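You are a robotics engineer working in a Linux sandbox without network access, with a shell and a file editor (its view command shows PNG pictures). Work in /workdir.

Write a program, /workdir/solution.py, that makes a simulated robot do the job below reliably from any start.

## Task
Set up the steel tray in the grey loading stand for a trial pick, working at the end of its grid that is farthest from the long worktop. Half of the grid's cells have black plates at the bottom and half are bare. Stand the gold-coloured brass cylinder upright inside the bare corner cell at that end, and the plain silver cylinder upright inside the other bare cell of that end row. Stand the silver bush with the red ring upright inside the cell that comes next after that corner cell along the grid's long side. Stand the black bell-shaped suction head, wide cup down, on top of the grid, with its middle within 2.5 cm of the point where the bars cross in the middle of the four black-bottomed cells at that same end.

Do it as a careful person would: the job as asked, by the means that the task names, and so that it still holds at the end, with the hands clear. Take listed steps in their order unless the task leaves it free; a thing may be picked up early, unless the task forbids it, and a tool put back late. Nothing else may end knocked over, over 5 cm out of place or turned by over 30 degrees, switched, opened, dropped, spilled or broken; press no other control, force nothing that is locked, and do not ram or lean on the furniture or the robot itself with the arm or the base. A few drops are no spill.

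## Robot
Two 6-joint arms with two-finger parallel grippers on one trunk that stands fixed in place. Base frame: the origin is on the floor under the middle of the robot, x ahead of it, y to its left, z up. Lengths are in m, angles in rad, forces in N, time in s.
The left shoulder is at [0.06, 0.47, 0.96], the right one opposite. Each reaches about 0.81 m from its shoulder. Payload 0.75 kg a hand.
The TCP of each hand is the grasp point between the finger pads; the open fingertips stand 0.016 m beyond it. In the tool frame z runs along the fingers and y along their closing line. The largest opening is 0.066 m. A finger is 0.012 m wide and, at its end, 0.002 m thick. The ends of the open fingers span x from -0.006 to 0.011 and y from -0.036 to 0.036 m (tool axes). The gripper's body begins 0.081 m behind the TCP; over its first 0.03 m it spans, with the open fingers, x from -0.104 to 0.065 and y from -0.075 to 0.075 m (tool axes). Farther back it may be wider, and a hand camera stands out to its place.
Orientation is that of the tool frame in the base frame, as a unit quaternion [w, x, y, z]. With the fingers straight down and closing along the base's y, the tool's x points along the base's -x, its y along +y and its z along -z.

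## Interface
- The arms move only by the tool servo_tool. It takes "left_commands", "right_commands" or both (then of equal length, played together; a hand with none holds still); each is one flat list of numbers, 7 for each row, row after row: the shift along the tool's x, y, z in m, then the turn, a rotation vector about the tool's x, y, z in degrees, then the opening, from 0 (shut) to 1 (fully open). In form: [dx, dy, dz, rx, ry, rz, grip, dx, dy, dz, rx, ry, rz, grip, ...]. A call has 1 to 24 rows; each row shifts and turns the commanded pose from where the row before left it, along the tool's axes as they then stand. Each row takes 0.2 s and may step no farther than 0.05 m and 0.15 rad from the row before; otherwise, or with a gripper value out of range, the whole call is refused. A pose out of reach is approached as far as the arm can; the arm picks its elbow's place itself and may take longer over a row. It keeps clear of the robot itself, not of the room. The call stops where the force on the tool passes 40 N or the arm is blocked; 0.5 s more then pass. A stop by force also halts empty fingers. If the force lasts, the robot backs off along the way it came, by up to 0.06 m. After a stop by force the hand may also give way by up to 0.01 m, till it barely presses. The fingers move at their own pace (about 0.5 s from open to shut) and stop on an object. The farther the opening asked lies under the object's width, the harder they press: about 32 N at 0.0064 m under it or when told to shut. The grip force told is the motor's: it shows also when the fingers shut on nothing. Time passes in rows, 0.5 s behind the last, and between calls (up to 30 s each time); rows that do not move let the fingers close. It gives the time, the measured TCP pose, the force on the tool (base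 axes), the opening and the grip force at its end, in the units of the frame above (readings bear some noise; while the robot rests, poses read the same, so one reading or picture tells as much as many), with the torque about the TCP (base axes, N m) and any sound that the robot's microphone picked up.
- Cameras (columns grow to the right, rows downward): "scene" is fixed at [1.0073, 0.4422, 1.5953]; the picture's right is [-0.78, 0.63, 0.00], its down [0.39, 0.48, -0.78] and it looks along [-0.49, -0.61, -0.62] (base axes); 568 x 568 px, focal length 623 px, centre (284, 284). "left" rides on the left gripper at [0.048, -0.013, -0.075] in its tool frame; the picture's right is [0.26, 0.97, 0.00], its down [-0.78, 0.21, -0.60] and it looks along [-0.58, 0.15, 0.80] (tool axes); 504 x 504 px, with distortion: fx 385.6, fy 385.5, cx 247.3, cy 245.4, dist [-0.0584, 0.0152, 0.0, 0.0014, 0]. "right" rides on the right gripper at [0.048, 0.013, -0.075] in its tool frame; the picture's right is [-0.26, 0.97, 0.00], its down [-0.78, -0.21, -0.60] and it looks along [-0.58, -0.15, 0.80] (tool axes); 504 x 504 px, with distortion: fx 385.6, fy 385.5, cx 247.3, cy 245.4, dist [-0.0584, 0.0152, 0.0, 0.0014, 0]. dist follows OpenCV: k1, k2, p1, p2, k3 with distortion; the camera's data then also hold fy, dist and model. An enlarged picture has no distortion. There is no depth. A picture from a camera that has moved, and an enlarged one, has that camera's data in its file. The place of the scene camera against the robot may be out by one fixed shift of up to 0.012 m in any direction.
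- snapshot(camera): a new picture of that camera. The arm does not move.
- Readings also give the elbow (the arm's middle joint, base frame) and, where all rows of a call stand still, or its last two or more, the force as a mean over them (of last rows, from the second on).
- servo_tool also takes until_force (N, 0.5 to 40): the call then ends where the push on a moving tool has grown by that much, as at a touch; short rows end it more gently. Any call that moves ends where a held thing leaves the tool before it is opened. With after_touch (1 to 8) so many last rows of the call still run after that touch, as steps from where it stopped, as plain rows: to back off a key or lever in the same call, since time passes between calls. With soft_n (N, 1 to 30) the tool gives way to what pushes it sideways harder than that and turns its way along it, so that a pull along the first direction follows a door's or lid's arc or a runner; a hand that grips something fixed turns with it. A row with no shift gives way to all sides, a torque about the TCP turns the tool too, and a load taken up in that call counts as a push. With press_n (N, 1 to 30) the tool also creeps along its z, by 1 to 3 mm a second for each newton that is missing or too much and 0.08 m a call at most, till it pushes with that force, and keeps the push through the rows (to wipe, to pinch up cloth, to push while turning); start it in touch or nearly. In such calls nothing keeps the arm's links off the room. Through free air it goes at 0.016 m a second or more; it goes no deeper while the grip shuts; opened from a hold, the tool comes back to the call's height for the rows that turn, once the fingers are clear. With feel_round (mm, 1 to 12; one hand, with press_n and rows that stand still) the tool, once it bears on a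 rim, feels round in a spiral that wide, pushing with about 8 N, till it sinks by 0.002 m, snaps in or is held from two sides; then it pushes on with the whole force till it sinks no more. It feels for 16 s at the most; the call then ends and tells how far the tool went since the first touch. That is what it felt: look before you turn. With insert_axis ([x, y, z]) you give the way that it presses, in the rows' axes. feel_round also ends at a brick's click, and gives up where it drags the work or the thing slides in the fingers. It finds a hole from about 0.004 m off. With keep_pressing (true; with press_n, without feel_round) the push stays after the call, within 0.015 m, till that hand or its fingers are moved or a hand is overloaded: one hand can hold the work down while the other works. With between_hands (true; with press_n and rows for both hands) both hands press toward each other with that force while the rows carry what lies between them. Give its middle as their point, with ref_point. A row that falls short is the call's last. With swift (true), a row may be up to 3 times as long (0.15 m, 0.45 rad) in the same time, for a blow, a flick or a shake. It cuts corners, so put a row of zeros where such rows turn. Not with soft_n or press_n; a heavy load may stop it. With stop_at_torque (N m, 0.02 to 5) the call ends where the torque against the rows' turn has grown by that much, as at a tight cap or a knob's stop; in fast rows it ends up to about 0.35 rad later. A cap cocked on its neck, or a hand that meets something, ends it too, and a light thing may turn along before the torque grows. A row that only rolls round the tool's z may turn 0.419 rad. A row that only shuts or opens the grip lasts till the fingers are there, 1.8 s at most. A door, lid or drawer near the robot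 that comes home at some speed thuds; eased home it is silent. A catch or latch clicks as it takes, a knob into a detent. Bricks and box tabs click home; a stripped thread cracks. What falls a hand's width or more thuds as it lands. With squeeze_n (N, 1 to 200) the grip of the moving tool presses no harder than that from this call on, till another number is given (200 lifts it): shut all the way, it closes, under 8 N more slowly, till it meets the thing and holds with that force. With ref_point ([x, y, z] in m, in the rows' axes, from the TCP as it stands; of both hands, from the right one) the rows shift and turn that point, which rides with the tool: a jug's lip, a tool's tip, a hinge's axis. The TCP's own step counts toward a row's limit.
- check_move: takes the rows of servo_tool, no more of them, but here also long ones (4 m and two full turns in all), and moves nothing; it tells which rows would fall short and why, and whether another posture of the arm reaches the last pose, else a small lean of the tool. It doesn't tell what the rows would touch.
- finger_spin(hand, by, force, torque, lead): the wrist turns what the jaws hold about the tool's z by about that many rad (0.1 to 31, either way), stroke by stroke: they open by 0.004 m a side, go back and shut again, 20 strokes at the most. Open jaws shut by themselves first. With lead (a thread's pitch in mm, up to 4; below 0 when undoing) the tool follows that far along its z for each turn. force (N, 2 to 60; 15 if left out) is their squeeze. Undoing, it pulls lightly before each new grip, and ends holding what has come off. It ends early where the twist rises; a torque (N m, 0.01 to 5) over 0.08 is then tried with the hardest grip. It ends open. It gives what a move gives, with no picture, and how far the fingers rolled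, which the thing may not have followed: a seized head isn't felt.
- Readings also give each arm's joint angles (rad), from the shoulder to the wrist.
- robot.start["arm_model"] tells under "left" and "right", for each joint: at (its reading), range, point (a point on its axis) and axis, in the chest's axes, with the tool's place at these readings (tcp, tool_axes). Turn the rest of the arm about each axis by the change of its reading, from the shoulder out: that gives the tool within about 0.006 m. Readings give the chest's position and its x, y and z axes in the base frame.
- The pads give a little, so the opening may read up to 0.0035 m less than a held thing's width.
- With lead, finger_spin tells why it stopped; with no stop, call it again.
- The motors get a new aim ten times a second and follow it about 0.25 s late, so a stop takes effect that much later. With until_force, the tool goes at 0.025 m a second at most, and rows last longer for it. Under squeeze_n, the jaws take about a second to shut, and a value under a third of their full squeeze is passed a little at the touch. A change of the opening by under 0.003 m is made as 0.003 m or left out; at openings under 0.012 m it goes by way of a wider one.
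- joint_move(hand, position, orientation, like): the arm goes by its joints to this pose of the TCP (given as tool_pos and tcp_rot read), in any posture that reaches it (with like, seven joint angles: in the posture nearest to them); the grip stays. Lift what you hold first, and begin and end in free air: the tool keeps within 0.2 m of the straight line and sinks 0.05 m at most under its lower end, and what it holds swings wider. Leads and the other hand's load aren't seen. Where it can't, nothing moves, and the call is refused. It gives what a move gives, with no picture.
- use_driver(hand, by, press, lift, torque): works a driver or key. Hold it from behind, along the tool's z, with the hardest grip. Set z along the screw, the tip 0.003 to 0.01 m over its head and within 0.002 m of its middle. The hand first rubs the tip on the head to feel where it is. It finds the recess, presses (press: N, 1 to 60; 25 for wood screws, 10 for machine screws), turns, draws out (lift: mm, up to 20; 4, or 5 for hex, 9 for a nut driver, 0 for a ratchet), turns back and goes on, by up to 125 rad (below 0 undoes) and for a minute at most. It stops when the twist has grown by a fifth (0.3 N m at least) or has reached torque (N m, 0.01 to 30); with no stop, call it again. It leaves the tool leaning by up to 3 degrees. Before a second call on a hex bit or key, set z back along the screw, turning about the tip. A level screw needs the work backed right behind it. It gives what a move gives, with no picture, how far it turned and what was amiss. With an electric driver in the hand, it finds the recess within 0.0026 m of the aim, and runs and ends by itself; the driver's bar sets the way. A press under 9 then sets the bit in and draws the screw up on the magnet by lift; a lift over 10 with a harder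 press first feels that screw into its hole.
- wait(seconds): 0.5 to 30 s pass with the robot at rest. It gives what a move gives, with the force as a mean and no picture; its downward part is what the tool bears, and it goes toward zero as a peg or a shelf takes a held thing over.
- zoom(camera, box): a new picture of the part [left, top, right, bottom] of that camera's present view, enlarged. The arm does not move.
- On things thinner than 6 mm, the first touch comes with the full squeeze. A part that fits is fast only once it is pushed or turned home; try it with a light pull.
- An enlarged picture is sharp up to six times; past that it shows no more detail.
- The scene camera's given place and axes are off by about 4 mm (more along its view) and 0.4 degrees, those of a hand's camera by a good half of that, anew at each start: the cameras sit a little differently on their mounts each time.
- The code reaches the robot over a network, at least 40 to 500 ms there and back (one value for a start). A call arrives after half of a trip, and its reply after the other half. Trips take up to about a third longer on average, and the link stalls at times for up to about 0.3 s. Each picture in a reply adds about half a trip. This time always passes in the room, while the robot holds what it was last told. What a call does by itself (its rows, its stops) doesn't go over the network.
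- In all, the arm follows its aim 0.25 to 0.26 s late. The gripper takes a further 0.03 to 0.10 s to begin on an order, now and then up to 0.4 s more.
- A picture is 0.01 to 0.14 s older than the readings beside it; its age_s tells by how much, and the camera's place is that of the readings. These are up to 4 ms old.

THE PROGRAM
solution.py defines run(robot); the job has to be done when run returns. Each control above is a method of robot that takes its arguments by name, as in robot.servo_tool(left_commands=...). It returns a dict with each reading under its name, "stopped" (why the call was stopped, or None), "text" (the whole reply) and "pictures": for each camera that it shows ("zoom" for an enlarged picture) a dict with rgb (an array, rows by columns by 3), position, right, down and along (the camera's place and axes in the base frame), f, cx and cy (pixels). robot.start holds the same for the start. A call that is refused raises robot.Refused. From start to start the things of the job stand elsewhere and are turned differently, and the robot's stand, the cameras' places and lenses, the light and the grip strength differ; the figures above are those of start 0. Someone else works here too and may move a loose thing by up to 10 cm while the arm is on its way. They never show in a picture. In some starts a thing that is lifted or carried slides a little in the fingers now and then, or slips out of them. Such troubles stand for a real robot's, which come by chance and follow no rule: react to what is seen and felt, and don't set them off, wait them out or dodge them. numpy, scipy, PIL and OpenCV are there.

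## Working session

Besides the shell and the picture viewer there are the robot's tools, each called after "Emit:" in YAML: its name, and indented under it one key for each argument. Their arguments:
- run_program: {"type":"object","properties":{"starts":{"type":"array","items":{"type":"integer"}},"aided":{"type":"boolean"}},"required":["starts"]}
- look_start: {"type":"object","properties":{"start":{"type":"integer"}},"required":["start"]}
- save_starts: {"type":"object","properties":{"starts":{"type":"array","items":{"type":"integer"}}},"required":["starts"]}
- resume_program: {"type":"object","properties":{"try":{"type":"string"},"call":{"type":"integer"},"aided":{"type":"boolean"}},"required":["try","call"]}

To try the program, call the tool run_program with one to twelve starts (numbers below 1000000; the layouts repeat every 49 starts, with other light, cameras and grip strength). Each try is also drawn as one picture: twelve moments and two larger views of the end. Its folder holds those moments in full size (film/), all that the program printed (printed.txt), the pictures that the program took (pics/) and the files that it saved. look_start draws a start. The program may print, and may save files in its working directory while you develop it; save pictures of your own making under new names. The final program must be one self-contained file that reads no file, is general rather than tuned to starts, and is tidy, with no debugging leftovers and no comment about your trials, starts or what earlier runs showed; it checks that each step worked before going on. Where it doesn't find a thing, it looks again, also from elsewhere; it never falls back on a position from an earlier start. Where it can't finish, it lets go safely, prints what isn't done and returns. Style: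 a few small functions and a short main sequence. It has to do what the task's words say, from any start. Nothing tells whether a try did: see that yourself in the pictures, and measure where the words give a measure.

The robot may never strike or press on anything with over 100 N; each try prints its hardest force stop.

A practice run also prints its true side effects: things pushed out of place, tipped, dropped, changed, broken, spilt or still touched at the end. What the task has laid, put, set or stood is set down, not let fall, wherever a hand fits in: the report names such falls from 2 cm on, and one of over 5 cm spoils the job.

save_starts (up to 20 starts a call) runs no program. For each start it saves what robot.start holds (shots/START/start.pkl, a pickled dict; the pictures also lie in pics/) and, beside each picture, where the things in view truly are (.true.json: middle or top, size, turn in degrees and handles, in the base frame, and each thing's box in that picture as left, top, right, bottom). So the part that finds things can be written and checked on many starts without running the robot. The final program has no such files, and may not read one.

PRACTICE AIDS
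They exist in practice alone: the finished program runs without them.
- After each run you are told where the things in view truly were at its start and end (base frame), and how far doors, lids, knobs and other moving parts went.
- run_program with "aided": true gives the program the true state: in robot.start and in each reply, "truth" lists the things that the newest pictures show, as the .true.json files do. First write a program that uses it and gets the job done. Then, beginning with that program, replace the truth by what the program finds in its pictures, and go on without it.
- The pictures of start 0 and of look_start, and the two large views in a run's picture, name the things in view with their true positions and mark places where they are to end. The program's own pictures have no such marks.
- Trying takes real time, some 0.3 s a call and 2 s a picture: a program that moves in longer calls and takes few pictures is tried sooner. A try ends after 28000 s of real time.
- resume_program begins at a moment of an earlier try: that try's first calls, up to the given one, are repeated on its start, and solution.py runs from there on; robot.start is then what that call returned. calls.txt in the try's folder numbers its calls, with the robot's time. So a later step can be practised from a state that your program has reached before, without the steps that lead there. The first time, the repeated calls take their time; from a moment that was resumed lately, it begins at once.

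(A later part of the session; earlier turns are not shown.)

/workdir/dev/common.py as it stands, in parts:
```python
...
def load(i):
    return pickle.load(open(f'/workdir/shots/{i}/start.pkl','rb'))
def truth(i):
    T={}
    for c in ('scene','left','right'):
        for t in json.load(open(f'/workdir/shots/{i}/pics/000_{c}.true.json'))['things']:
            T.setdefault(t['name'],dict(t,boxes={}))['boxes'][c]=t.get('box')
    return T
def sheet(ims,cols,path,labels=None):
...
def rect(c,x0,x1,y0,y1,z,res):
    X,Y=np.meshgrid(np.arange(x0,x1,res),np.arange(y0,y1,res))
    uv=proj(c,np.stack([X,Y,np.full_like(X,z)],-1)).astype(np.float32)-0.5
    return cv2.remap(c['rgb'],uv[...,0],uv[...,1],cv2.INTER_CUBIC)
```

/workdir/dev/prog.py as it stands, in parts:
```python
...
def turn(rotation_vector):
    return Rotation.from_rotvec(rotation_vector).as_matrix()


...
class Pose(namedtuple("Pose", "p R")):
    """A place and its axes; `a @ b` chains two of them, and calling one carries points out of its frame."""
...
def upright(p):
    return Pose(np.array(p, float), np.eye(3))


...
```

```bash
cd /workdir && cat runs/009_start0/log.txt | cut -c1-150
```

```text
   2.5 #3 scene grid [ 0.691 -0.051  0.831] 0.6275
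   2.5 #6 inspect silver cylinder [ 0.655 -0.316  0.86 ] 0.6592 1
   2.5 #8 inspect red-ringed bush [ 0.424 -0.343  0.86 ] 0.5126 1
   2.5 #10 inspect brass cylinder [ 0.303 -0.244  0.86 ] 0.8118 1
  18.9 #13 fingers [-1.2  0.8  2.4] 0.6447
  18.9 #13 grid [-5.   5.8 -2. ] [ 1.885 -1.159  0.028] 0.6243
  25.6 #16 sight brass cylinder [ 5.1  1.4 -3. ] [0.327 0.139] 0.7304 1
  28.0 #18 sight brass cylinder [-1.5 -2.3  1.1] [1.408 0.581] 0.6648 1
  32.5 #21 miss [-1.2 -0.7 -0.2] 22
  34.1 #23 sight brass cylinder [ 1.7 -1.1  0. ] [1.179 0.315] 0.656 1
  34.1 #23 held [ 0.8 -0.  -0.6] 0.0344
  36.7 #23    truth brass bla [0.312, -0.248, 0.904] 2
  39.8 #24    truth brass bla [0.526, -0.15, 0.91] 1
  41.1 #25    truth brass bla [0.529, -0.148, 0.886] 1
  41.1 #27 inhand [-0.  -0.3  0.2] 0.7264
  41.1 #27 grid [-1.5  0.5  1. ] [ 0.111  0.476 -0.022] 0.5087
  43.6 #27    truth brass bla [0.53, -0.148, 0.878] 1
  43.6 #28 down [-2.2  0.4 52.9] 0.053 -0.000442
  44.7 #28    truth brass bla [0.531, -0.148, 0.868] 1
  44.7 #29 down [-1.   0.3 42.7] 0.041 0.001205
  45.9 #29    truth brass bla [0.531, -0.149, 0.854] 1
  45.9 #30 down [-0.7 -0.9 29.1] 0.029 0.001235
  47.0 #30    truth brass bla [0.531, -0.149, 0.842] 1
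  47.0 #31 down [-0.8 -1.  17. ] 0.017 0.001165
  48.1 #31    truth brass bla [0.531, -0.149, 0.83] 1
  48.1 #32 down [-0.5 -0.9  5.5] 0.005 0.001596
  49.0 #32    truth brass bla [0.532, -0.149, 0.826] 1
  49.0 #33 touch [-0.1 -0.6  1.5] 0.001596
  50.0 #34 touch [ 1.2 -0.   0.2] 0.004396
  50.9 #34    truth brass bla [0.534, -0.147, 0.825] 0
  50.9 #35 touch [ 2.5  1.1 -0.1] 0.008096
  57.3 #41 sight brass cylinder [ 3.   0.7 -1.3] [1.058 0.685] 0.6226 1
  61.7 #45 inspect red-ringed bush [ 0.425 -0.343  0.86 ] 0.2528 0
  61.7 #46 inspect red-ringed bush [ 0.319 -0.28   0.86 ] 0.1194 0
  61.7 #47 inspect red-ringed bush [ 0.403 -0.368  0.86 ] 0.1192 0
  61.7 #47 TROUBLE silver cylinder it was not found
  70.5 #51 inspect red-ringed bush [ 0.424 -0.343  0.86 ] 0.5216 1
  70.5 #53 inspect silver cylinder [ 0.655 -0.316  0.86 ] 0.6562 1
  80.8 #56 sight silver cylinder [-0.2  4.9 -1.1] [ 1.513 -0.114] 0.6454 1
  83.3 #58 sight silver cylinder [-0.7 -0.5  0.3] [ 1.846 -0.028] 0.6785 1
  88.0 #61 miss [-0.9 -0.5 -0.7] 22
  89.7 #63 sight silver cylinder [ 1.3 -0.3 -0.1] [ 1.678 -0.384] 0.5816 1
  89.7 #63 held [ 0.7 -0.3 -0. ] 0.034
  92.1 #63    truth aluminium [0.663, -0.314, 0.915] 1
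  95.6 #64    truth aluminium [0.531, -0.086, 0.91] 1
  97.0 #65    truth aluminium [0.533, -0.084, 0.89] 1
  97.0 #67 inhand [-0.8 -0.2  0.6] 0.7327
  97.0 #67 grid [-0.3 -0.2 -1.1] [-0.292 -0.526  0.523] 0.5815
  99.7 #67    truth aluminium [0.532, -0.083, 0.879] 1
  99.7 #68 down [ 1.   1.1 53. ] 0.053 0.0056
 100.9 #68    truth aluminium [0.53, -0.083, 0.867] 1
 100.9 #69 down [-0.8  0.6 40.8] 0.041 0.005375
 102.0 #69    truth aluminium [0.53, -0.083, 0.856] 1
 102.0 #70 down [-0.6  1.  29.8] 0.029 0.00615
 103.2 #70    truth aluminium [0.53, -0.083, 0.843] 0
 103.2 #71 down [-0.9  0.9 16.9] 0.017 0.006026
 104.3 #71    truth aluminium [0.529, -0.082, 0.831] 0
 104.3 #72 down [-0.9  0.9  4.8] 0.005 0.005801
 105.3 #72    truth aluminium [0.529, -0.082, 0.827] 0
 105.3 #73 touch [-0.6  0.9  0.8] 0.005801
 106.2 #73    truth aluminium [0.53, -0.082, 0.825] 0
 106.2 #74 touch [-0.2  1.5 -1. ] 0.008001
 107.2 #75 touch [ 1.1  2.8 -0.9] 0.0121
 114.0 #81 sight silver cylinder [-0.8  1.3 -1.5] [1.348 0.13 ] 0.5231 1
 118.8 #85 inspect red-ringed bush [ 0.424 -0.343  0.86 ] 0.4932 1
 126.0 #88 sight red-ringed bush [-1.7  2.8  0.6] [1.637 0.446] 0.6779 1
 128.7 #90 sight red-ringed bush [ 0.6 -0.9 -0.9] [ 1.06  -0.107] 0.6219 1
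 133.6 #93 miss [-1.3 -0.9 -0.4] 22
 134.7 #95 sight red-ringed bush [ 1.4 -0.3 -0.4] [ 0.388 -0.266] 0.5095 1
 134.7 #95 held [0.8 0.2 0.1] 0.0248
 137.4 #95    truth red-ringe [0.434, -0.344, 0.903] 2
 140.7 #96    truth red-ringe [0.599, -0.153, 0.909] 1
 142.1 #97    truth red-ringe [0.601, -0.151, 0.889] 0
 142.1 #99 inhand [-1.  -0.1  0.3] 0.5788
 142.1 #99 grid [-1.6  0.1  2.1] [ 1.226  0.369 -0.094] 0.6312
 144.9 #99    truth red-ringe [0.601, -0.148, 0.875] 0
 144.9 #100 down [ 1.5  0.3 53.9] 0.053 0.006344
 146.0 #100    truth red-ringe [0.6, -0.149, 0.862] 0
 146.0 #101 down [ 0.3 -0.3 40.6] 0.041 0.005976
 147.2 #101    truth red-ringe [0.599, -0.149, 0.85] 0
 147.2 #102 down [-0.1 -0.6 29. ] 0.029 0.006009
 148.4 #102    truth red-ringe [0.601, -0.148, 0.838] 1
 148.4 #103 down [ 1.6  0.5 16.8] 0.017 0.005843
 149.5 #103    truth red-ringe [0.599, -0.149, 0.826] 1
 149.5 #104 down [ 0.2 -0.3  5.1] 0.005 0.005975
 150.5 #104    truth red-ringe [0.6, -0.148, 0.824] 1
 150.5 #105 touch [0.6 0.  2.6] 0.007475
 151.4 #106 touch [2.2 1.2 2.5] 0.01137
 159.0 #113 sight red-ringed bush [-0.3 -1.5  2.5] [-0.719  0.042] 0.5928 1
 166.2 #118 inspect suction head [0.535 0.214 0.86 ] 0.47 0.9533
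 173.7 #121 fingers [0.6 2.  0.5] 0.4564
 173.7 #121 grid [-6.4  3.5 -2. ] [2.326 0.283 4.379] 0.6311
 179.8 #124 sight suction head [ 0.6 -5.7  1.8] [-0.448  0.323] 0.6563 1
 182.4 #126 sight suction head [-0.4  0.5 -0.2] [-0.35   0.393] 0.6523 1
 185.2 #127 miss [ 0.9 -0.1 -0.8] 36
 186.9 #129 sight suction head [-0.4 -0.1 -0.2] [-0.471  0.133] 0.5242 0.8313
 186.9 #129 held [1.1 0.1 0.2] 0.0556
 189.6 #129    truth suction h [0.545, 0.211, 0.896] 3
 190.5 #130    truth suction h [0.545, 0.211, 0.9] 2
 193.0 #131    truth suction h [0.524, 0.047, 0.847] 139
 193.0 #131 STOP stopped in row 6 (left hand): the held thing left the tool; the commanded pose is now the measured one
 193.0 #132 TROUBLE suction head stopped in row 6 (left hand): the held thing left the tool; the commanded pose is now the measured one
 198.7 #137 inspect suction head [ 0.288 -0.238  0.86 ] 0.05017 1
 198.7 #138 inspect suction head [ 0.771 -0.404  0.86 ] 0.1226 1
 198.7 #139 inspect suction head [0.464 0.15  0.86 ] 0.08083 1
 198.7 #139 TROUBLE suction head it was not found
 206.8 #143 inspect suction head [ 0.287 -0.219  0.86 ] 0.05166 1
 206.8 #144 inspect suction head [0.46  0.148 0.86 ] 0.0664 1
 206.8 #145 inspect suction head [ 0.771 -0.404  0.86 ] 0.1188 1
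 206.8 #145 TROUBLE suction head it was not found
 216.0 #149 inspect brass cylinder [ 0.525 -0.147  0.795] 0.6121 1
 216.0 #150 inspect silver cylinder [ 0.522 -0.081  0.795] 0.6171 1
 216.0 #151 inspect red-ringed bush [ 0.591 -0.149  0.795] 0.4217 1
 216.0 #152 inspect suction head [0.561 0.019 0.84 ] 0.08542 1
```

View /workdir/runs/009_start0/film.png

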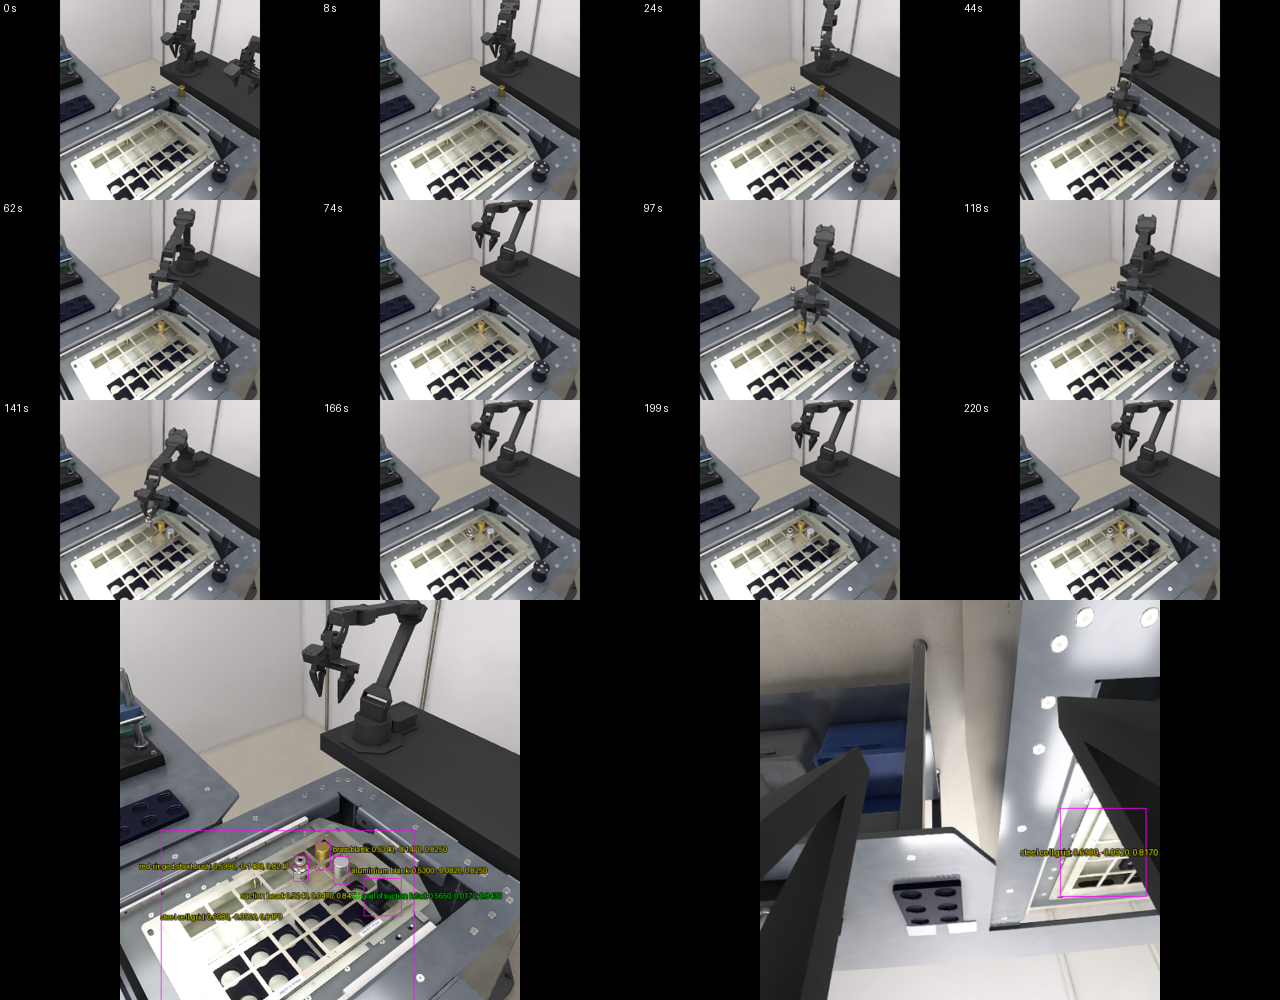

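```bash
cd /workdir && python3 - <<'E'
import pickle,numpy as np
L=pickle.load(open('runs/009_start0/log.pkl','rb'))
for k in range(125,133):
    n,kw,r,T=L[k]
    if 'left_tool_pos' in r: print(k,n,r['time'],r['left_tool_pos'],r['left_gripper_width'],r['left_grip_force'],r['left_contact_force'],len(kw.get('left_commands',[]))//7,T['suction head']['centre'],T['suction head'].get('tilt'),{a:b for a,b in r.items() if 'sound' in a or 'heard' in a})
print(L[131][2].keys()); print(L[131][3]['suction head'])
E
ls runs/009_start0/pics | tail -40 | tr '\n' ' '; sed -n 126,134p runs/009_start0/calls.txt | cut -c1-200; grep -n -A22 "suction head \[" runs/009_start2/log.txt | cut -c1-120 | head -50
```

```text
126 servo_tool 185.2 [0.5414, 0.2053, 0.92] 0.066 0.1 [-12.6, 7.8, 1.0] 4 [0.544, 0.213, 0.89] 0 {}
127 servo_tool 186.9 [0.5422, 0.2049, 0.9198] 0.0556 31.5 [-12.6, 9.1, 1.8] 1 [0.544, 0.213, 0.89] 0 {}
129 servo_tool 189.6 [0.543, 0.2045, 0.9262] 0.0556 31.8 [-2.7, 0.6, -8.5] 3 [0.545, 0.211, 0.896] 3 {}
130 servo_tool 190.5 [0.5434, 0.204, 0.9302] 0.0556 32.1 [-0.5, 0.3, -10.9] 1 [0.545, 0.211, 0.9] 2 {}
131 servo_tool 193.0 [0.5566, 0.0915, 0.9505] 0.0 25.0 [-5.4, 3.5, -2.6] 10 [0.524, 0.047, 0.847] 139 {}
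132 servo_tool 194.3 [0.5566, 0.0916, 0.9506] 0.066 0.0 [-5.2, 3.2, -2.6] 1 [0.524, 0.047, 0.847] 139 {}
dict_keys(['stopped', 'time', 'left_tool_pos', 'left_tcp_rot', 'left_contact_force', 'left_wrist_torque', 'left_gripper_width', 'left_grip_force', 'left_joint angles', 'left_elbow', 'right_tool_pos', 'right_tcp_rot', 'right_contact_force', 'right_wrist_torque', 'right_gripper_width', 'right_grip_force', 'right_joint angles', 'right_elbow', "left joints allow a turn about the tool's z of", 'chest position', 'chest axes', 'stopped in row 6 (left hand)', 'truth', 'pictures'])
{'name': 'suction head', 'centre': [0.524, 0.047, 0.847], 'size': [0.057, 0.057, 0.06], 'yaw': -67.0, 'tilt': 139, 'foot_top_z': [0.799, 0.895]}
118_right.json 118_right.png 134_right.json 134_right.png 139_scene.json 139_scene.png 140_zoom.json 140_zoom.png 143_left.json 143_left.png 147_left.json 147_left.png 149_left.json 149_left.png 152_left.json 152_left.png 160_scene.json 160_scene.png 161_zoom.json 161_zoom.png 162_zoom.json 162_zoom.png 163_zoom.json 163_zoom.png 166_scene.json 166_scene.png 167_zoom.json 167_zoom.png 168_zoom.json 168_zoom.png 169_zoom.json 169_zoom.png 173_zoom.json 173_zoom.png 174_zoom.json 174_zoom.png 175_zoom.json 175_zoom.png 177_zoom.json 177_zoom.png 126 185.2 s servo_tool
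127 186.9 s servo_tool
128 187.1 s snapshot
129 189.6 s servo_tool
130 190.5 s servo_tool
131 193.0 s servo_tool
132 194.3 s servo_tool
133 195.6 s servo_tool
134 198.7 s servo_tool
86: 135.4 #109 inspect suction head [0.528 0.267 0.86 ] 0.5507 0.9067
87- 142.2 #112 fingers [ 0.9 -0.5  0.4] 0.585
88- 142.2 #112 grid [-7.1 -1.4 -3.4] [ 0.231 -0.23  -3.684] 0.6489
89: 148.7 #115 sight suction head [-1.1 -2.6 -1.3] [ 0.244 -0.301] 0.6815 1
90: 150.8 #117 sight suction head [-0.4  0.1  0.1] [ 0.222 -0.201] 0.6478 1
91- 153.2 #118 miss [-0.9 -0.3 -0.1] 26
92: 154.9 #120 sight suction head [-0.  -0.2  0.1] [0.263 0.01 ] 0.5863 1
93- 154.9 #120 held [ 3.2  0.3 -1.3] 0.0552
94- 157.1 #120    truth suction h [0.535, 0.265, 0.898] 2
95- 157.9 #121    truth suction h [0.536, 0.265, 0.907] 2
96- 160.8 #122    truth suction h [0.567, 0.068, 0.917] 4
97- 162.0 #123    truth suction h [0.567, 0.066, 0.891] 4
98- 162.0 #125 inhand [-3.7  0.4  1.8] 0.6234
99- 162.0 #125 grid [-1.6  1.9  3.6] [0.37  0.343 0.09 ] 0.645
100- 164.3 #125    truth suction h [0.566, 0.064, 0.885] 4
101- 164.3 #126 down [ 1.6 -1.9 17. ] 0.017 0.00542
102- 165.4 #126    truth suction h [0.567, 0.063, 0.873] 4
103- 165.4 #127 down [ 2.7 -2.6  5. ] 0.005 0.005334
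104- 166.2 #127    truth suction h [0.568, 0.062, 0.871] 2
105- 166.2 #128 touch [ 4.  -3.9  2.9] 0.007234
106- 167.0 #129 touch [ 5.6 -5.   2. ] 0.01033
107- 167.9 #129    truth suction h [0.566, 0.063, 0.87] 0
108: 171.8 #134 sight suction head [-1.4 -0.6  2. ] [0.707 0.183] 0.6662 1
109- 177.8 #138 inspect brass cylinder [ 0.522 -0.098  0.795] 0.6513 1
110- 177.8 #139 inspect silver cylinder [ 0.522 -0.031  0.795] 0.641 1
111- 177.8 #140 inspect red-ringed bush [ 0.594 -0.098  0.795] 0.4902 1
112: 177.8 #141 inspect suction head [0.558 0.064 0.84 ] 0.5379 1
```

```bash
cd /workdir/dev && python3 - <<'E'
from common import *
R='/workdir/runs/009_start0/pics/'
import os
ims=[cv2.imread(R+f)[...,::-1] for f in ('149_left.png','152_left.png','177_zoom.png')]
R2='/workdir/runs/009_start2/pics/'
fs=sorted(f for f in os.listdir(R2) if f.endswith('left.png')); print(fs)
ims+=[cv2.imread(R2+f)[...,::-1] for f in fs[-3:]]
sheet(ims,3,'/workdir/view/a.png')
E
```

```text
['000_left.png', '130_left.png', '134_left.png', '136_left.png', '139_left.png', '145_left.png', '155_left.png']
```

View /workdir/view/a.png

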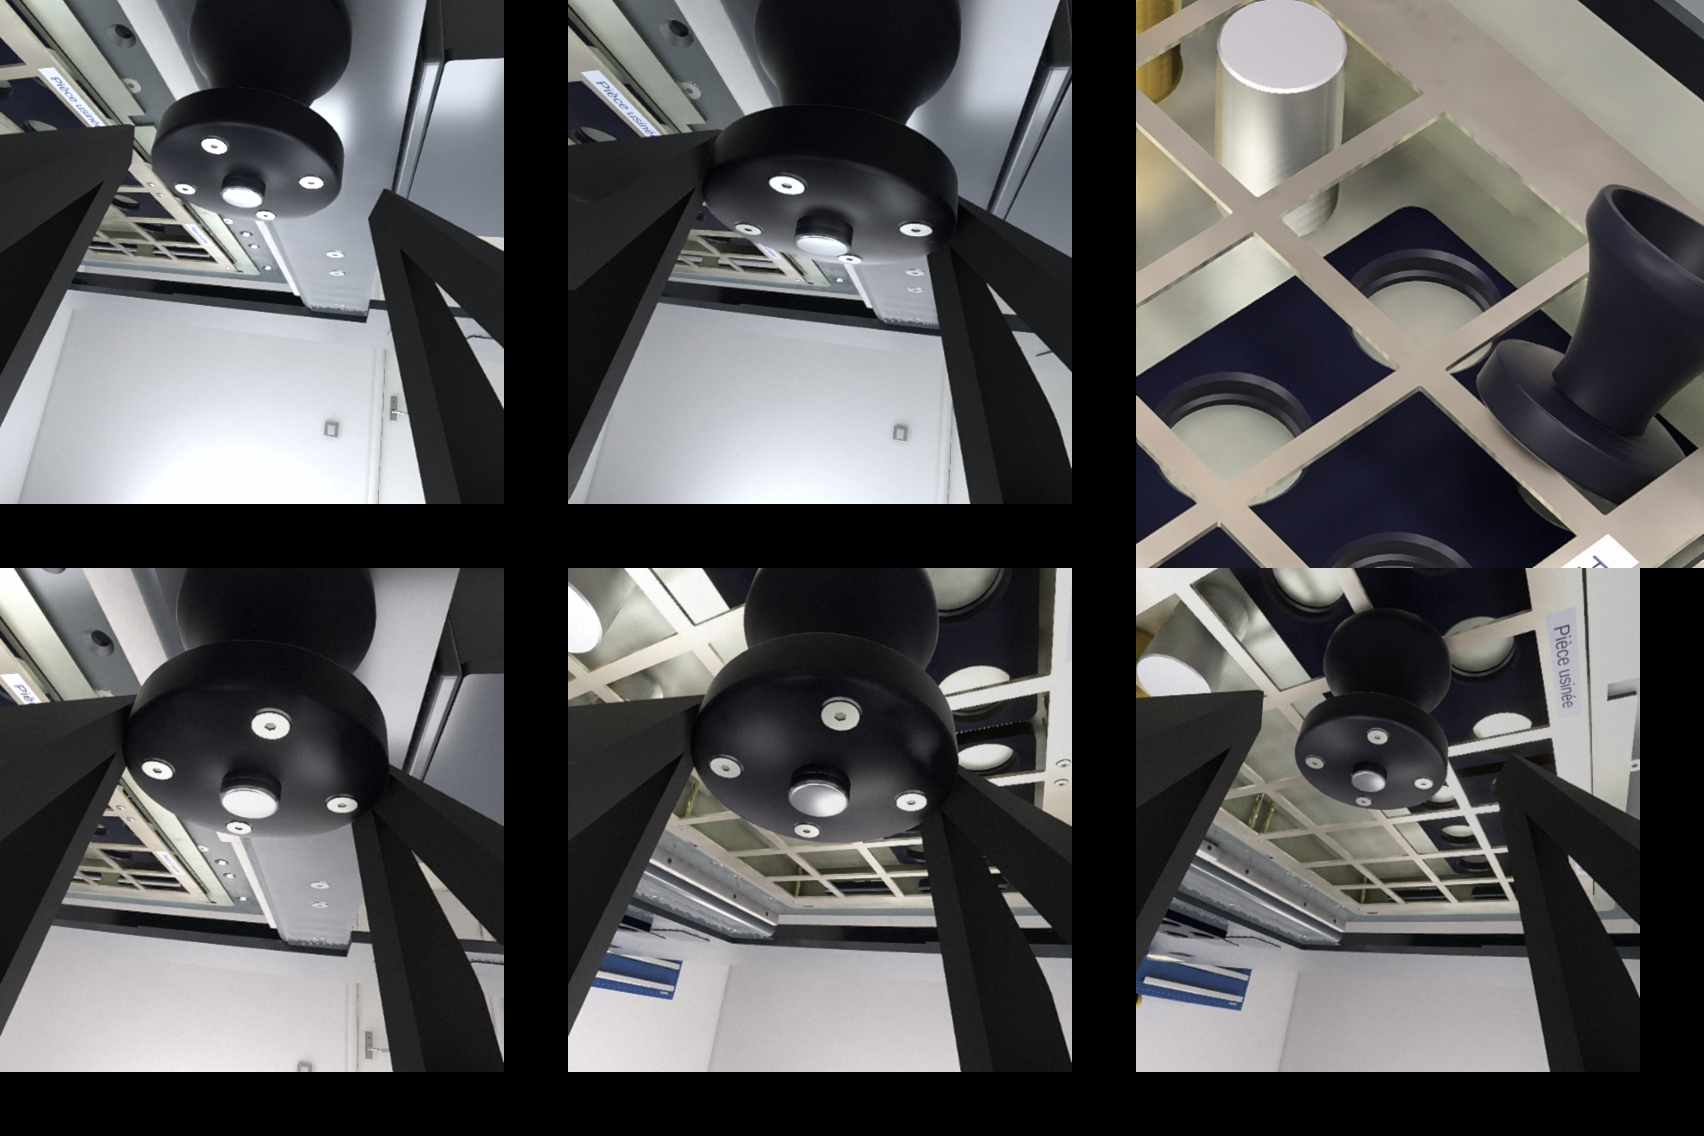

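```bash
cd /workdir && cat dev/prog.py > solution.py && cat >> solution.py <<'E'

def run(robot):
    r=robot.start
    w,x,y,z=r['left_tcp_rot']; R=Rotation.from_quat([x,y,z,w]).as_matrix()
    def show(r):
        t=[t for t in r.get('truth',[]) if t['name']=='suction head']
        print(r['time'],r['left_tool_pos'],r['left_gripper_width'],r['left_grip_force'],t and (t[0]['centre'],t[0]['tilt'],((np.array(t[0]['centre'])-r['left_tool_pos'])*1000).round()),r['stopped'])
    for i in range(12):
        d=np.array([0.002,-0.016,0])@R
        r=robot.servo_tool(left_commands=[*d,0,0,0,0]); show(r)
        if r['stopped']: break
E
```

```text
(no output)
```

Emit:
resume_program:
  try: "runs/009_start0"
  call: 131
  aided: true

```text
start 0: the program ran to its end; ended at 204 s after 12 calls; force stops 0; side effects: suction head tipped; suction head was dropped, not set down; suction head was let fall 7 cm into its place; picture: runs/010_start0/film.png
truly, at the start (base frame, m): red-ringed short bush middle [0.434, -0.343, 0.889], turned 173.0 degrees; aluminium blank middle [0.663, -0.313, 0.89], turned 127.0 degrees; brass blank middle [0.313, -0.244, 0.89], turned -85.0 degrees; suction head middle [0.544, 0.213, 0.89], turned 63.0 degrees; steel cell grid middle [0.698, -0.052, 0.817], turned 90.0 degrees; vent button middle [0.544, 0.213, 0.922], slid to -0.0 (shut 0.0, open 0.003); black nest plate middle [0.599, 0.013, 0.8], turned 90.0 degrees
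truly, at the end (base frame, m): red-ringed short bush middle [0.599, -0.148, 0.824], turned -175.0 degrees; aluminium blank middle [0.53, -0.082, 0.825], turned 153.0 degrees; brass blank middle [0.534, -0.147, 0.825], turned -95.0 degrees; suction head middle [0.524, 0.047, 0.847], turned -67.0 degrees; steel cell grid middle [0.698, -0.052, 0.817], turned 90.0 degrees; vent button middle [0.545, 0.047, 0.822], slid to -0.0 (shut 0.0, open 0.003); black nest plate middle [0.6, 0.014, 0.8], turned 90.0 degrees; steel parts tray middle [0.699, -0.051, 0.812], turned 90.0 degrees; sliding carrier plate middle [0.72, -0.056, 0.826], slid to 0.0 (shut 0.0, open 0.24); black nest plate middle [0.797, 0.014, 0.8], turned 90.0 degrees
truly, parts that move: vent button slides from 0 (shut) to 3 (open) mm: -0 at the start, -0 to -0 on the way, -0 at the end; sliding carrier plate slides from 0 (shut) to 240 (open) mm: 0 at the start, 0 to 0 on the way, 0 at the end
193.9 [0.5584, 0.0777, 0.9566] 0.0 24.7 ([0.524, 0.047, 0.847], 139, array([ -34.,  -31., -110.])) None
194.8 [0.5604, 0.0618, 0.9567] 0.0 25.4 ([0.524, 0.047, 0.847], 139, array([ -36.,  -15., -110.])) None
195.8 [0.5623, 0.0453, 0.9568] 0.0 24.6 ([0.524, 0.047, 0.847], 139, array([ -38.,    2., -110.])) None
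196.8 [0.5647, 0.0291, 0.9564] 0.0 25.4 ([0.524, 0.047, 0.847], 139, array([ -41.,   18., -109.])) None
197.7 [0.5673, 0.0128, 0.9566] 0.0 25.2 ([0.524, 0.047, 0.847], 139, array([ -43.,   34., -110.])) None
198.7 [0.5699, -0.0031, 0.9565] 0.0 24.8 ([0.524, 0.047, 0.847], 139, array([ -46.,   50., -110.])) None
199.6 [0.5703, -0.0115, 0.9554] 0.0 25.1 ([0.524, 0.047, 0.847], 139, array([ -46.,   58., -108.])) None
200.5 [0.5706, -0.0119, 0.957] 0.0 24.6 ([0.524, 0.047, 0.847], 139, array([ -47.,   59., -110.])) None
201.5 [0.5701, -0.0127, 0.9567] 0.0 24.9 ([0.524, 0.047, 0.847], 139, array([ -46.,   60., -110.])) None
202.4 [0.5696, -0.0132, 0.9562] 0.0 25.1 ([0.524, 0.047, 0.847], 139, array([ -46.,   60., -109.])) None
203.3 [0.569, -0.0139, 0.956] 0.0 25.0 ([0.524, 0.047, 0.847], 139, array([ -45.,   61., -109.])) None
204.3 [0.5685, -0.0144, 0.9556] 0.0 25.1 ([0.524, 0.047, 0.847], 139, array([ -44.,   61., -109.])) None
```

Emit:
resume_program:
  try: "runs/009_start0"
  call: 130
  aided: true

```text
start 0: the program ran to its end; ended at 194 s after 3 calls; force stops 0; side effects: suction head tipped; suction head was dropped, not set down; suction head was let fall 6 cm into its place; picture: runs/011_start0/film.png
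truly, at the start (base frame, m): red-ringed short bush middle [0.434, -0.343, 0.889], turned 173.0 degrees; aluminium blank middle [0.663, -0.313, 0.89], turned 127.0 degrees; brass blank middle [0.313, -0.244, 0.89], turned -85.0 degrees; suction head middle [0.544, 0.213, 0.89], turned 63.0 degrees; steel cell grid middle [0.698, -0.052, 0.817], turned 90.0 degrees; vent button middle [0.544, 0.213, 0.922], slid to -0.0 (shut 0.0, open 0.003); black nest plate middle [0.599, 0.013, 0.8], turned 90.0 degrees
truly, at the end (base frame, m): red-ringed short bush middle [0.599, -0.148, 0.824], turned -175.0 degrees; aluminium blank middle [0.53, -0.082, 0.825], turned 153.0 degrees; brass blank middle [0.534, -0.147, 0.825], turned -95.0 degrees; suction head middle [0.527, 0.082, 0.856], turned -127.0 degrees; steel cell grid middle [0.698, -0.052, 0.817], turned 90.0 degrees; vent button middle [0.529, 0.052, 0.846], slid to -0.0 (shut 0.0, open 0.003); black nest plate middle [0.6, 0.014, 0.8], turned 90.0 degrees; steel parts tray middle [0.699, -0.051, 0.812], turned 90.0 degrees; sliding carrier plate middle [0.72, -0.056, 0.826], slid to 0.0 (shut 0.0, open 0.24); black nest plate middle [0.797, 0.014, 0.8], turned 90.0 degrees
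truly, parts that move: vent button slides from 0 (shut) to 3 (open) mm: -0 at the start, -0 to -0 on the way, -0 at the end; sliding carrier plate slides from 0 (shut) to 240 (open) mm: 0 at the start, 0 to 0 on the way, 0 at the end
191.4 [0.5455, 0.1885, 0.9458] 0.0556 31.7 ([0.548, 0.195, 0.916], 4, array([  3.,   7., -30.])) None
192.3 [0.5479, 0.1723, 0.9531] 0.0556 32.4 ([0.551, 0.179, 0.923], 4, array([  3.,   7., -30.])) None
194.2 [0.5511, 0.1549, 0.9562] 0.0 24.4 ([0.527, 0.083, 0.856], 108, array([ -24.,  -72., -100.])) stopped in row 1 (left hand): the held thing left the tool; the commanded pose is now the measured one
```

```bash
cd /workdir/dev && cat > t8.py <<'E'
from common import *
ims=[]
for i,z in ((19,0.86),(12,0.83)):
    s=load(i); T=truth(i); g=np.array(T['steel cell grid']['centre'])
    res=0.0008
    im=rect(s['pictures']['scene'],g[0]-0.48,g[0]+0.12,g[1]-0.38,g[1]+0.38,z,res).copy()
    for x in np.arange(-0.45,0.11,0.05):
        u=int((x+0.48)/res); cv2.line(im,(u,0),(u,12),(255,255,0),1); cv2.putText(im,'%d'%round(x*100),(u-10,26),0,0.4,(255,255,0),1)
    for y in np.arange(-0.35,0.36,0.05):
        u=int((y+0.38)/res); cv2.line(im,(0,u),(12,u),(255,255,0),1); cv2.putText(im,'%d'%round(y*100),(14,u+4),0,0.4,(255,255,0),1)
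    if z>0.85:
      for k in range(49):
        Tk=truth(k); gk=np.array(Tk['steel cell grid']['centre'])
        for n,c in (('brass blank',(255,200,0)),('aluminium blank',(255,255,255)),('red-ringed short bush',(255,0,0)),('suction head',(0,255,0))):
            if n in Tk:
                d=np.array(Tk[n]['centre'])-gk; cv2.circle(im,(int((d[0]+0.48)/res),int((d[1]+0.38)/res)),3,c,-1)
    ims.append(im)
sheet(ims,2,'/workdir/view/a.png')
E
python3 t8.py
```

```text
(no output)
```

View /workdir/view/a.png

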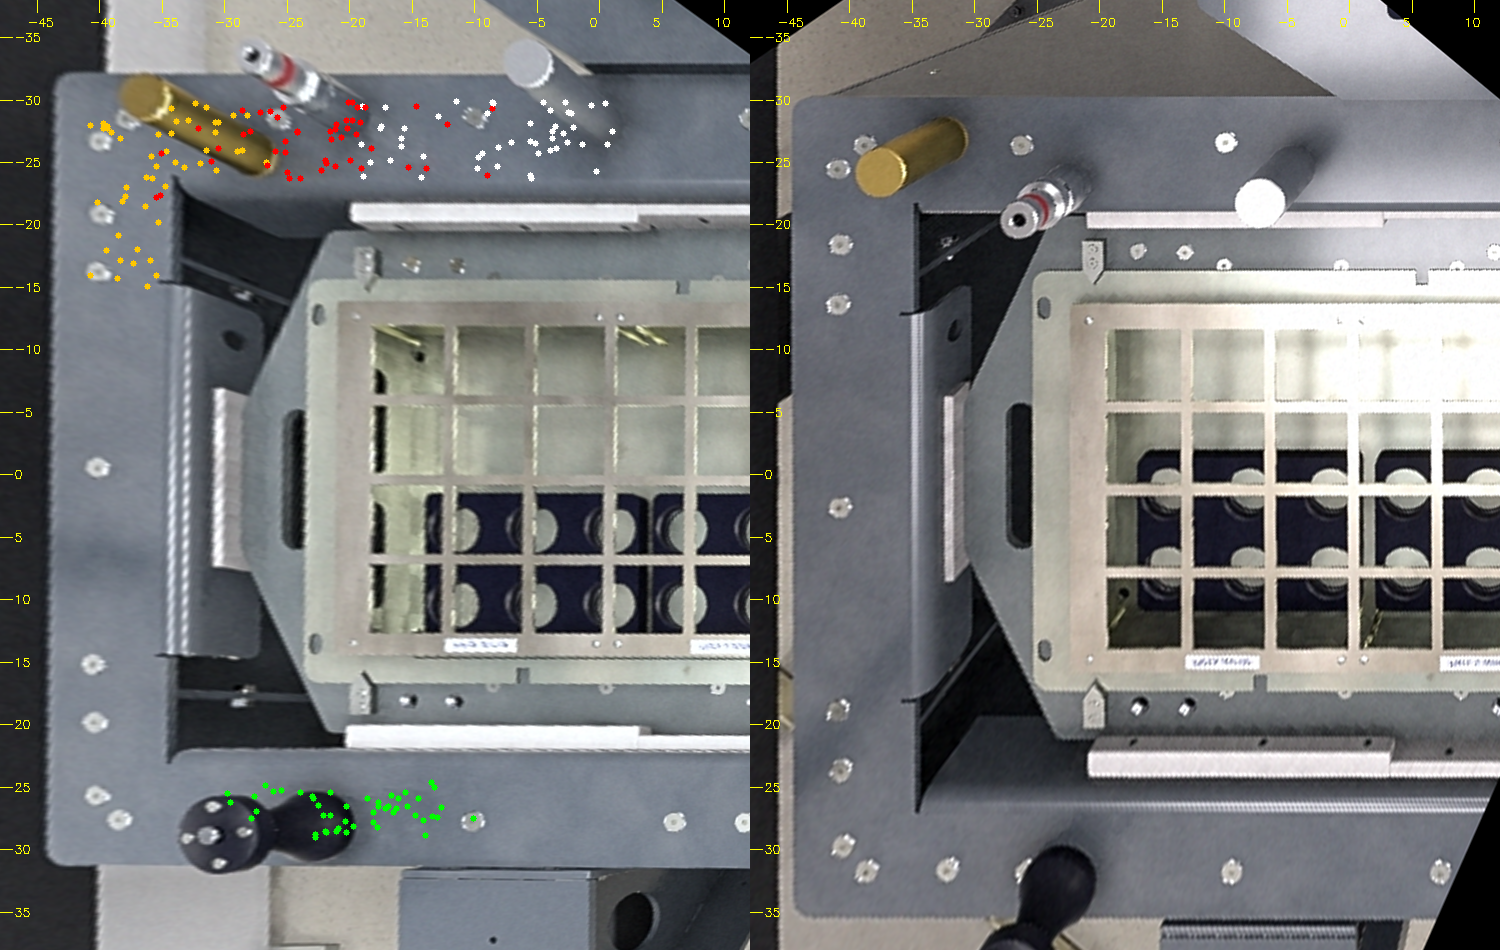

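```bash
cd /workdir/dev && cat > t9.py <<'E'
import pickle,sys,numpy as np
from prog import *
np.set_printoptions(suppress=True,linewidth=200)
def rd(r,s):
    w,x,y,z=r[s+'_tcp_rot']; return Pose(np.array(r[s+'_tool_pos']),Rotation.from_quat([x,y,z,w]).as_matrix())
L=pickle.load(open(sys.argv[1]+'/log.pkl','rb'))
st=L[0][2]
def jac(s,q):
    m=st['arm_model'][s]; T=upright([0,0,0]); cols=[]
    for at,p,a,qq in zip(m['at'],m['point'],m['axis'],q):
        p=np.array(p);a=np.array(a); cols.append((T(p),T.R@a)); R=turn(a*(qq-at)); T=T@Pose(p-R@p,R)
    t=T(np.array(m['tcp']))
    return np.array([[*np.cross(a,t-p),*a] for p,a in cols]).T[:,[0,1,3,4,5,6]]
cmd={s:rd(st,s) for s in ('left','right')}; pq={s:np.array(st[s+'_joint angles']) for s in cmd}
for k,(n,kw,r,T) in enumerate(L):
    if n!='servo_tool': continue
    s='left' if 'left_commands' in kw else 'right'
    p0=cmd[s].p
    for row in np.reshape(kw[s+'_commands'],(-1,7)): cmd[s]=cmd[s]@Pose(row[:3],turn(np.radians(row[3:6])))
    m=rd(r,s)
    if r['stopped']: cmd[s]=m
    q=np.array(r[s+'_joint angles'])
    e=np.r_[m.p-cmd[s].p,Rotation.from_matrix(m.R@cmd[s].R.T).as_rotvec()]
    dq=np.linalg.solve(jac(s,q),e)
    if int(sys.argv[2])<=k<=int(sys.argv[3]): print(k,s[0],'w%2d'%(r[s+'_gripper_width']*1000),'move',((cmd[s].p-p0)*1000).round().astype(int),'err',(e[:3]*1000).round(1),'dq',((q-pq[s])[[0,1,3,4,5,6]]*1000).round().astype(int),'eq',(dq*1000).round().astype(int))
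    pq[s]=q
E
python3 t9.py ../runs/009_start2 10 72
```

```text
10 r w66 move [ 94 126 -86] err [-4.1 -3.6  3.5] dq [ 110  234   14    0 -636 -555] eq [  0 -16   9  -2  13   8]
11 r w66 move [  0   0 -25] err [-1.4 -1.   6.8] dq [  0  16  56   2 -83  -6] eq [  0 -14  -1   1   8   4]
13 r w54 move [-162 -127   19] err [1.8 1.2 0.6] dq [   0 -667  695   14  -21  -48] eq [-1  6 -6  1 -2  4]
14 r w54 move [ 19  16 -45] err [-0.2 -1.4  7.4] dq [   0  108   47    0 -170   -6] eq [ -5 -21  -4   3  10  -1]
16 r w54 move [ 25  19 -33] err [-4.1 -3.   1.9] dq [   2  159  -16    5 -129   -7] eq [ -1 -19  12   5   9  -4]
18 r w54 move [ 21  15 -16] err [-3.8 -1.9  1.8] dq [ -2 115 -63   4 -49  -7] eq [  1 -15  10   4   7  -2]
19 r w34 move [0 0 0] err [-2.4 -1.9  1. ] dq [-1  4 -2 -4 -1  2] eq [  0 -10   7  -1   6  -1]
21 r w34 move [ 2  1 30] err [ -4.7  -2.5 -16.8] dq [  1  -5 -55  -2 101   4] eq [ 1 34 12  4  1 -3]
22 r w34 move [0 0 5] err [ -4.3  -2.  -17.5] dq [  0  -4 -11   0  16   0] eq [ 2 37 12  3 -1 -2]
23 r w34 move [177 132  -7] err [-3.3 -1.6 -7.6] dq [   -8   700 -1059   -15   333    22] eq [ 2  3 16 -1  0 -5]
24 r w34 move [  0   0 -31] err [ 0.5  1.1 -1.3] dq [  0  30  31   0 -70   6] eq [  1  14 -24  -2  22   1]
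26 r w34 move [ 0  0 -6] err [ 0.3  0.8 -0.2] dq [  0   5   9   0 -14   0] eq [  1  10 -20  -3  20   1]
27 r w34 move [  0   0 -13] err [-0.   0.5 -0.7] dq [  0   9  30   0 -40   1] eq [  1   9 -16  -3  17   1]
28 r w34 move [  0   0 -12] err [ 0.2  0.3 -1.1] dq [ -2  14  13   0 -28   0] eq [  1   9 -15  -3  16   3]
29 r w34 move [  0   0 -12] err [ 0.1 -0.  -1.4] dq [  0  12  20   0 -31   0] eq [  1   8 -13  -3  15   2]
30 r w34 move [  0   0 -12] err [-0.1 -0.8 -0.7] dq [  0  12  17   0 -30   0] eq [ 0  5 -9 -2 14  1]
31 r w34 move [ 0  0 -4] err [-0.7 -1.1 -0.3] dq [  0   4   7   0 -11   0] eq [ 0  2 -5 -3 13  2]
32 r w34 move [ 0  0 -4] err [ 0.1 -0.4  1.3] dq [ 2  3  2  0 -8  0] eq [ 0  1 -7 -2 12  4]
33 r w34 move [ 0  0 -4] err [1.  0.3 5.5] dq [ 0  0  0  0 -7  0] eq [  0  -5 -11  -2  14   3]
34 r w34 move [0 0 4] err [1.1 0.3 1.9] dq [0 0 0 0 0 0] eq [ 0  1 -8 -2  6  3]
35 r w43 move [0 0 0] err [1.  0.5 2. ] dq [0 0 0 1 0 0] eq [ 0  1 -8 -2  6  3]
36 r w43 move [ 2  1 49] err [ -4.2  -3.2 -25. ] dq [  0 -14 -59   0 118   0] eq [ 1 37  9 -2 -2  2]
37 r w43 move [ 0  0 13] err [ -4.2  -3.  -25.2] dq [  0 -12 -23   0  35   0] eq [ 1 35 12 -2 -3  2]
38 r w66 move [-39 -31   5] err [  0.5   0.6 -16.6] dq [   0 -183  281   -3 -106    0] eq [  1  40 -19  -4  12   3]
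40 r w66 move [ 2  1 77] err [ -1.9  -0.9 -21.7] dq [   0  -60 -150    2  215    0] eq [ 2 30 14 -4 -4  4]
41 r w66 move [ 0  0 10] err [ -1.8  -0.6 -22.1] dq [  0  -3 -26  -2  29   0] eq [ 2 30 16 -4 -6  4]
46 r w54 move [  16 -202    5] err [ 0.6  4.1 -9.3] dq [-356 -309  424    5 -166    6] eq [  7  26 -11   2  10   8]
47 r w54 move [ 24   8 -45] err [-3.9 -0.   3.1] dq [  -6   77    7    4 -108   -7] eq [  1 -13   8   6   9   0]
49 r w54 move [ 29  12 -26] err [-3.3 -0.7  1.6] dq [   2  131 -103    0  -24    1] eq [ -2 -10   9   8   6  -3]
51 r w54 move [ 20   7 -21] err [-2.6 -0.6  0.5] dq [  0  95 -77   0 -18   0] eq [-2 -6  6  8  7 -3]
52 r w34 move [0 0 0] err [-1.   0.1  0.5] dq [ 0  6 -7  0  0  0] eq [-1 -2  1  7  4 -2]
54 r w34 move [ 2  1 28] err [ -2.6  -0.2 -15. ] dq [  0   0 -52   0  77   0] eq [-2 23  7 10  0 -7]
55 r w34 move [-57 269  -2] err [-1.2 -2.2 -2.6] dq [ 440  361 -671  -11  286    4] eq [ 0 -5 16 -5 -2  7]
56 r w34 move [  0   0 -31] err [ 0.5 -0.2  1.7] dq [ -2  10  72   0 -92  -4] eq [ 0  1 -6 -3  5  1]
58 r w34 move [-1  1 -8] err [ 0.8 -1.4  2.4] dq [  2   0  23   0 -19   0] eq [-2 -2 -5 -2  9 -1]
59 r w34 move [ -1   1 -13] err [ 1.8 -0.1  3.9] dq [  2  14  14   0 -30   0] eq [ -1   4 -21  -3  16  -1]
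60 r w34 move [ -1  -1 -14] err [1.1 0.3 3.4] dq [  0   2  45   0 -45   0] eq [  0   2 -16  -3  13  -1]
61 r w34 move [  1   0 -11] err [0.4 0.7 3. ] dq [  0  11  19   0 -32   0] eq [  1   1 -11  -3  10   1]
62 r w34 move [  1   0 -12] err [0.3 1.3 3.9] dq [  0  12  12   0 -24   0] eq [  2   1 -14  -5  13   4]
63 r w34 move [ 0  0 -4] err [-0.   1.5  2.6] dq [  0   7   6   0 -12   0] eq [  3   1 -12  -5  10   5]
64 r w34 move [ 0  0 -4] err [1.2 2.1 5.2] dq [  0   0   5   2 -14   0] eq [  2  -1 -15  -5   8   4]
65 r w34 move [ 0  0 -4] err [1.7 2.3 9.2] dq [ 0  0  3  0 -7  0] eq [  1  -8 -12  -2   6   2]
66 r w34 move [0 0 7] err [1.6 2.3 2. ] dq [0 0 0 0 0 0] eq [ 2  2 -7 -4 -6  3]
67 r w43 move [0 0 0] err [0.5 1.3 0.2] dq [0 0 4 0 3 0] eq [ 2  0  1 -5 -8  3]
68 r w43 move [ 1  1 47] err [ -3.   -1.6 -24.4] dq [  0   0 -91   0 131   0] eq [ 2 37  3 -3 -3  2]
69 r w43 move [ 0  0 12] err [ -3.4  -1.8 -30.5] dq [  0   0 -23   0  31   0] eq [ 2 46  4 -2 -5  0]
70 r w43 move [0 0 6] err [ -2.8  -1.3 -30.2] dq [  0   0 -21   0  21   0] eq [ 2 48 -2 -1 -2  0]
71 r w66 move [-36 -34   5] err [ -0.7   1.  -19.1] dq [   0 -234  384    0 -155    0] eq [  3  43 -20  -4  14   3]
```

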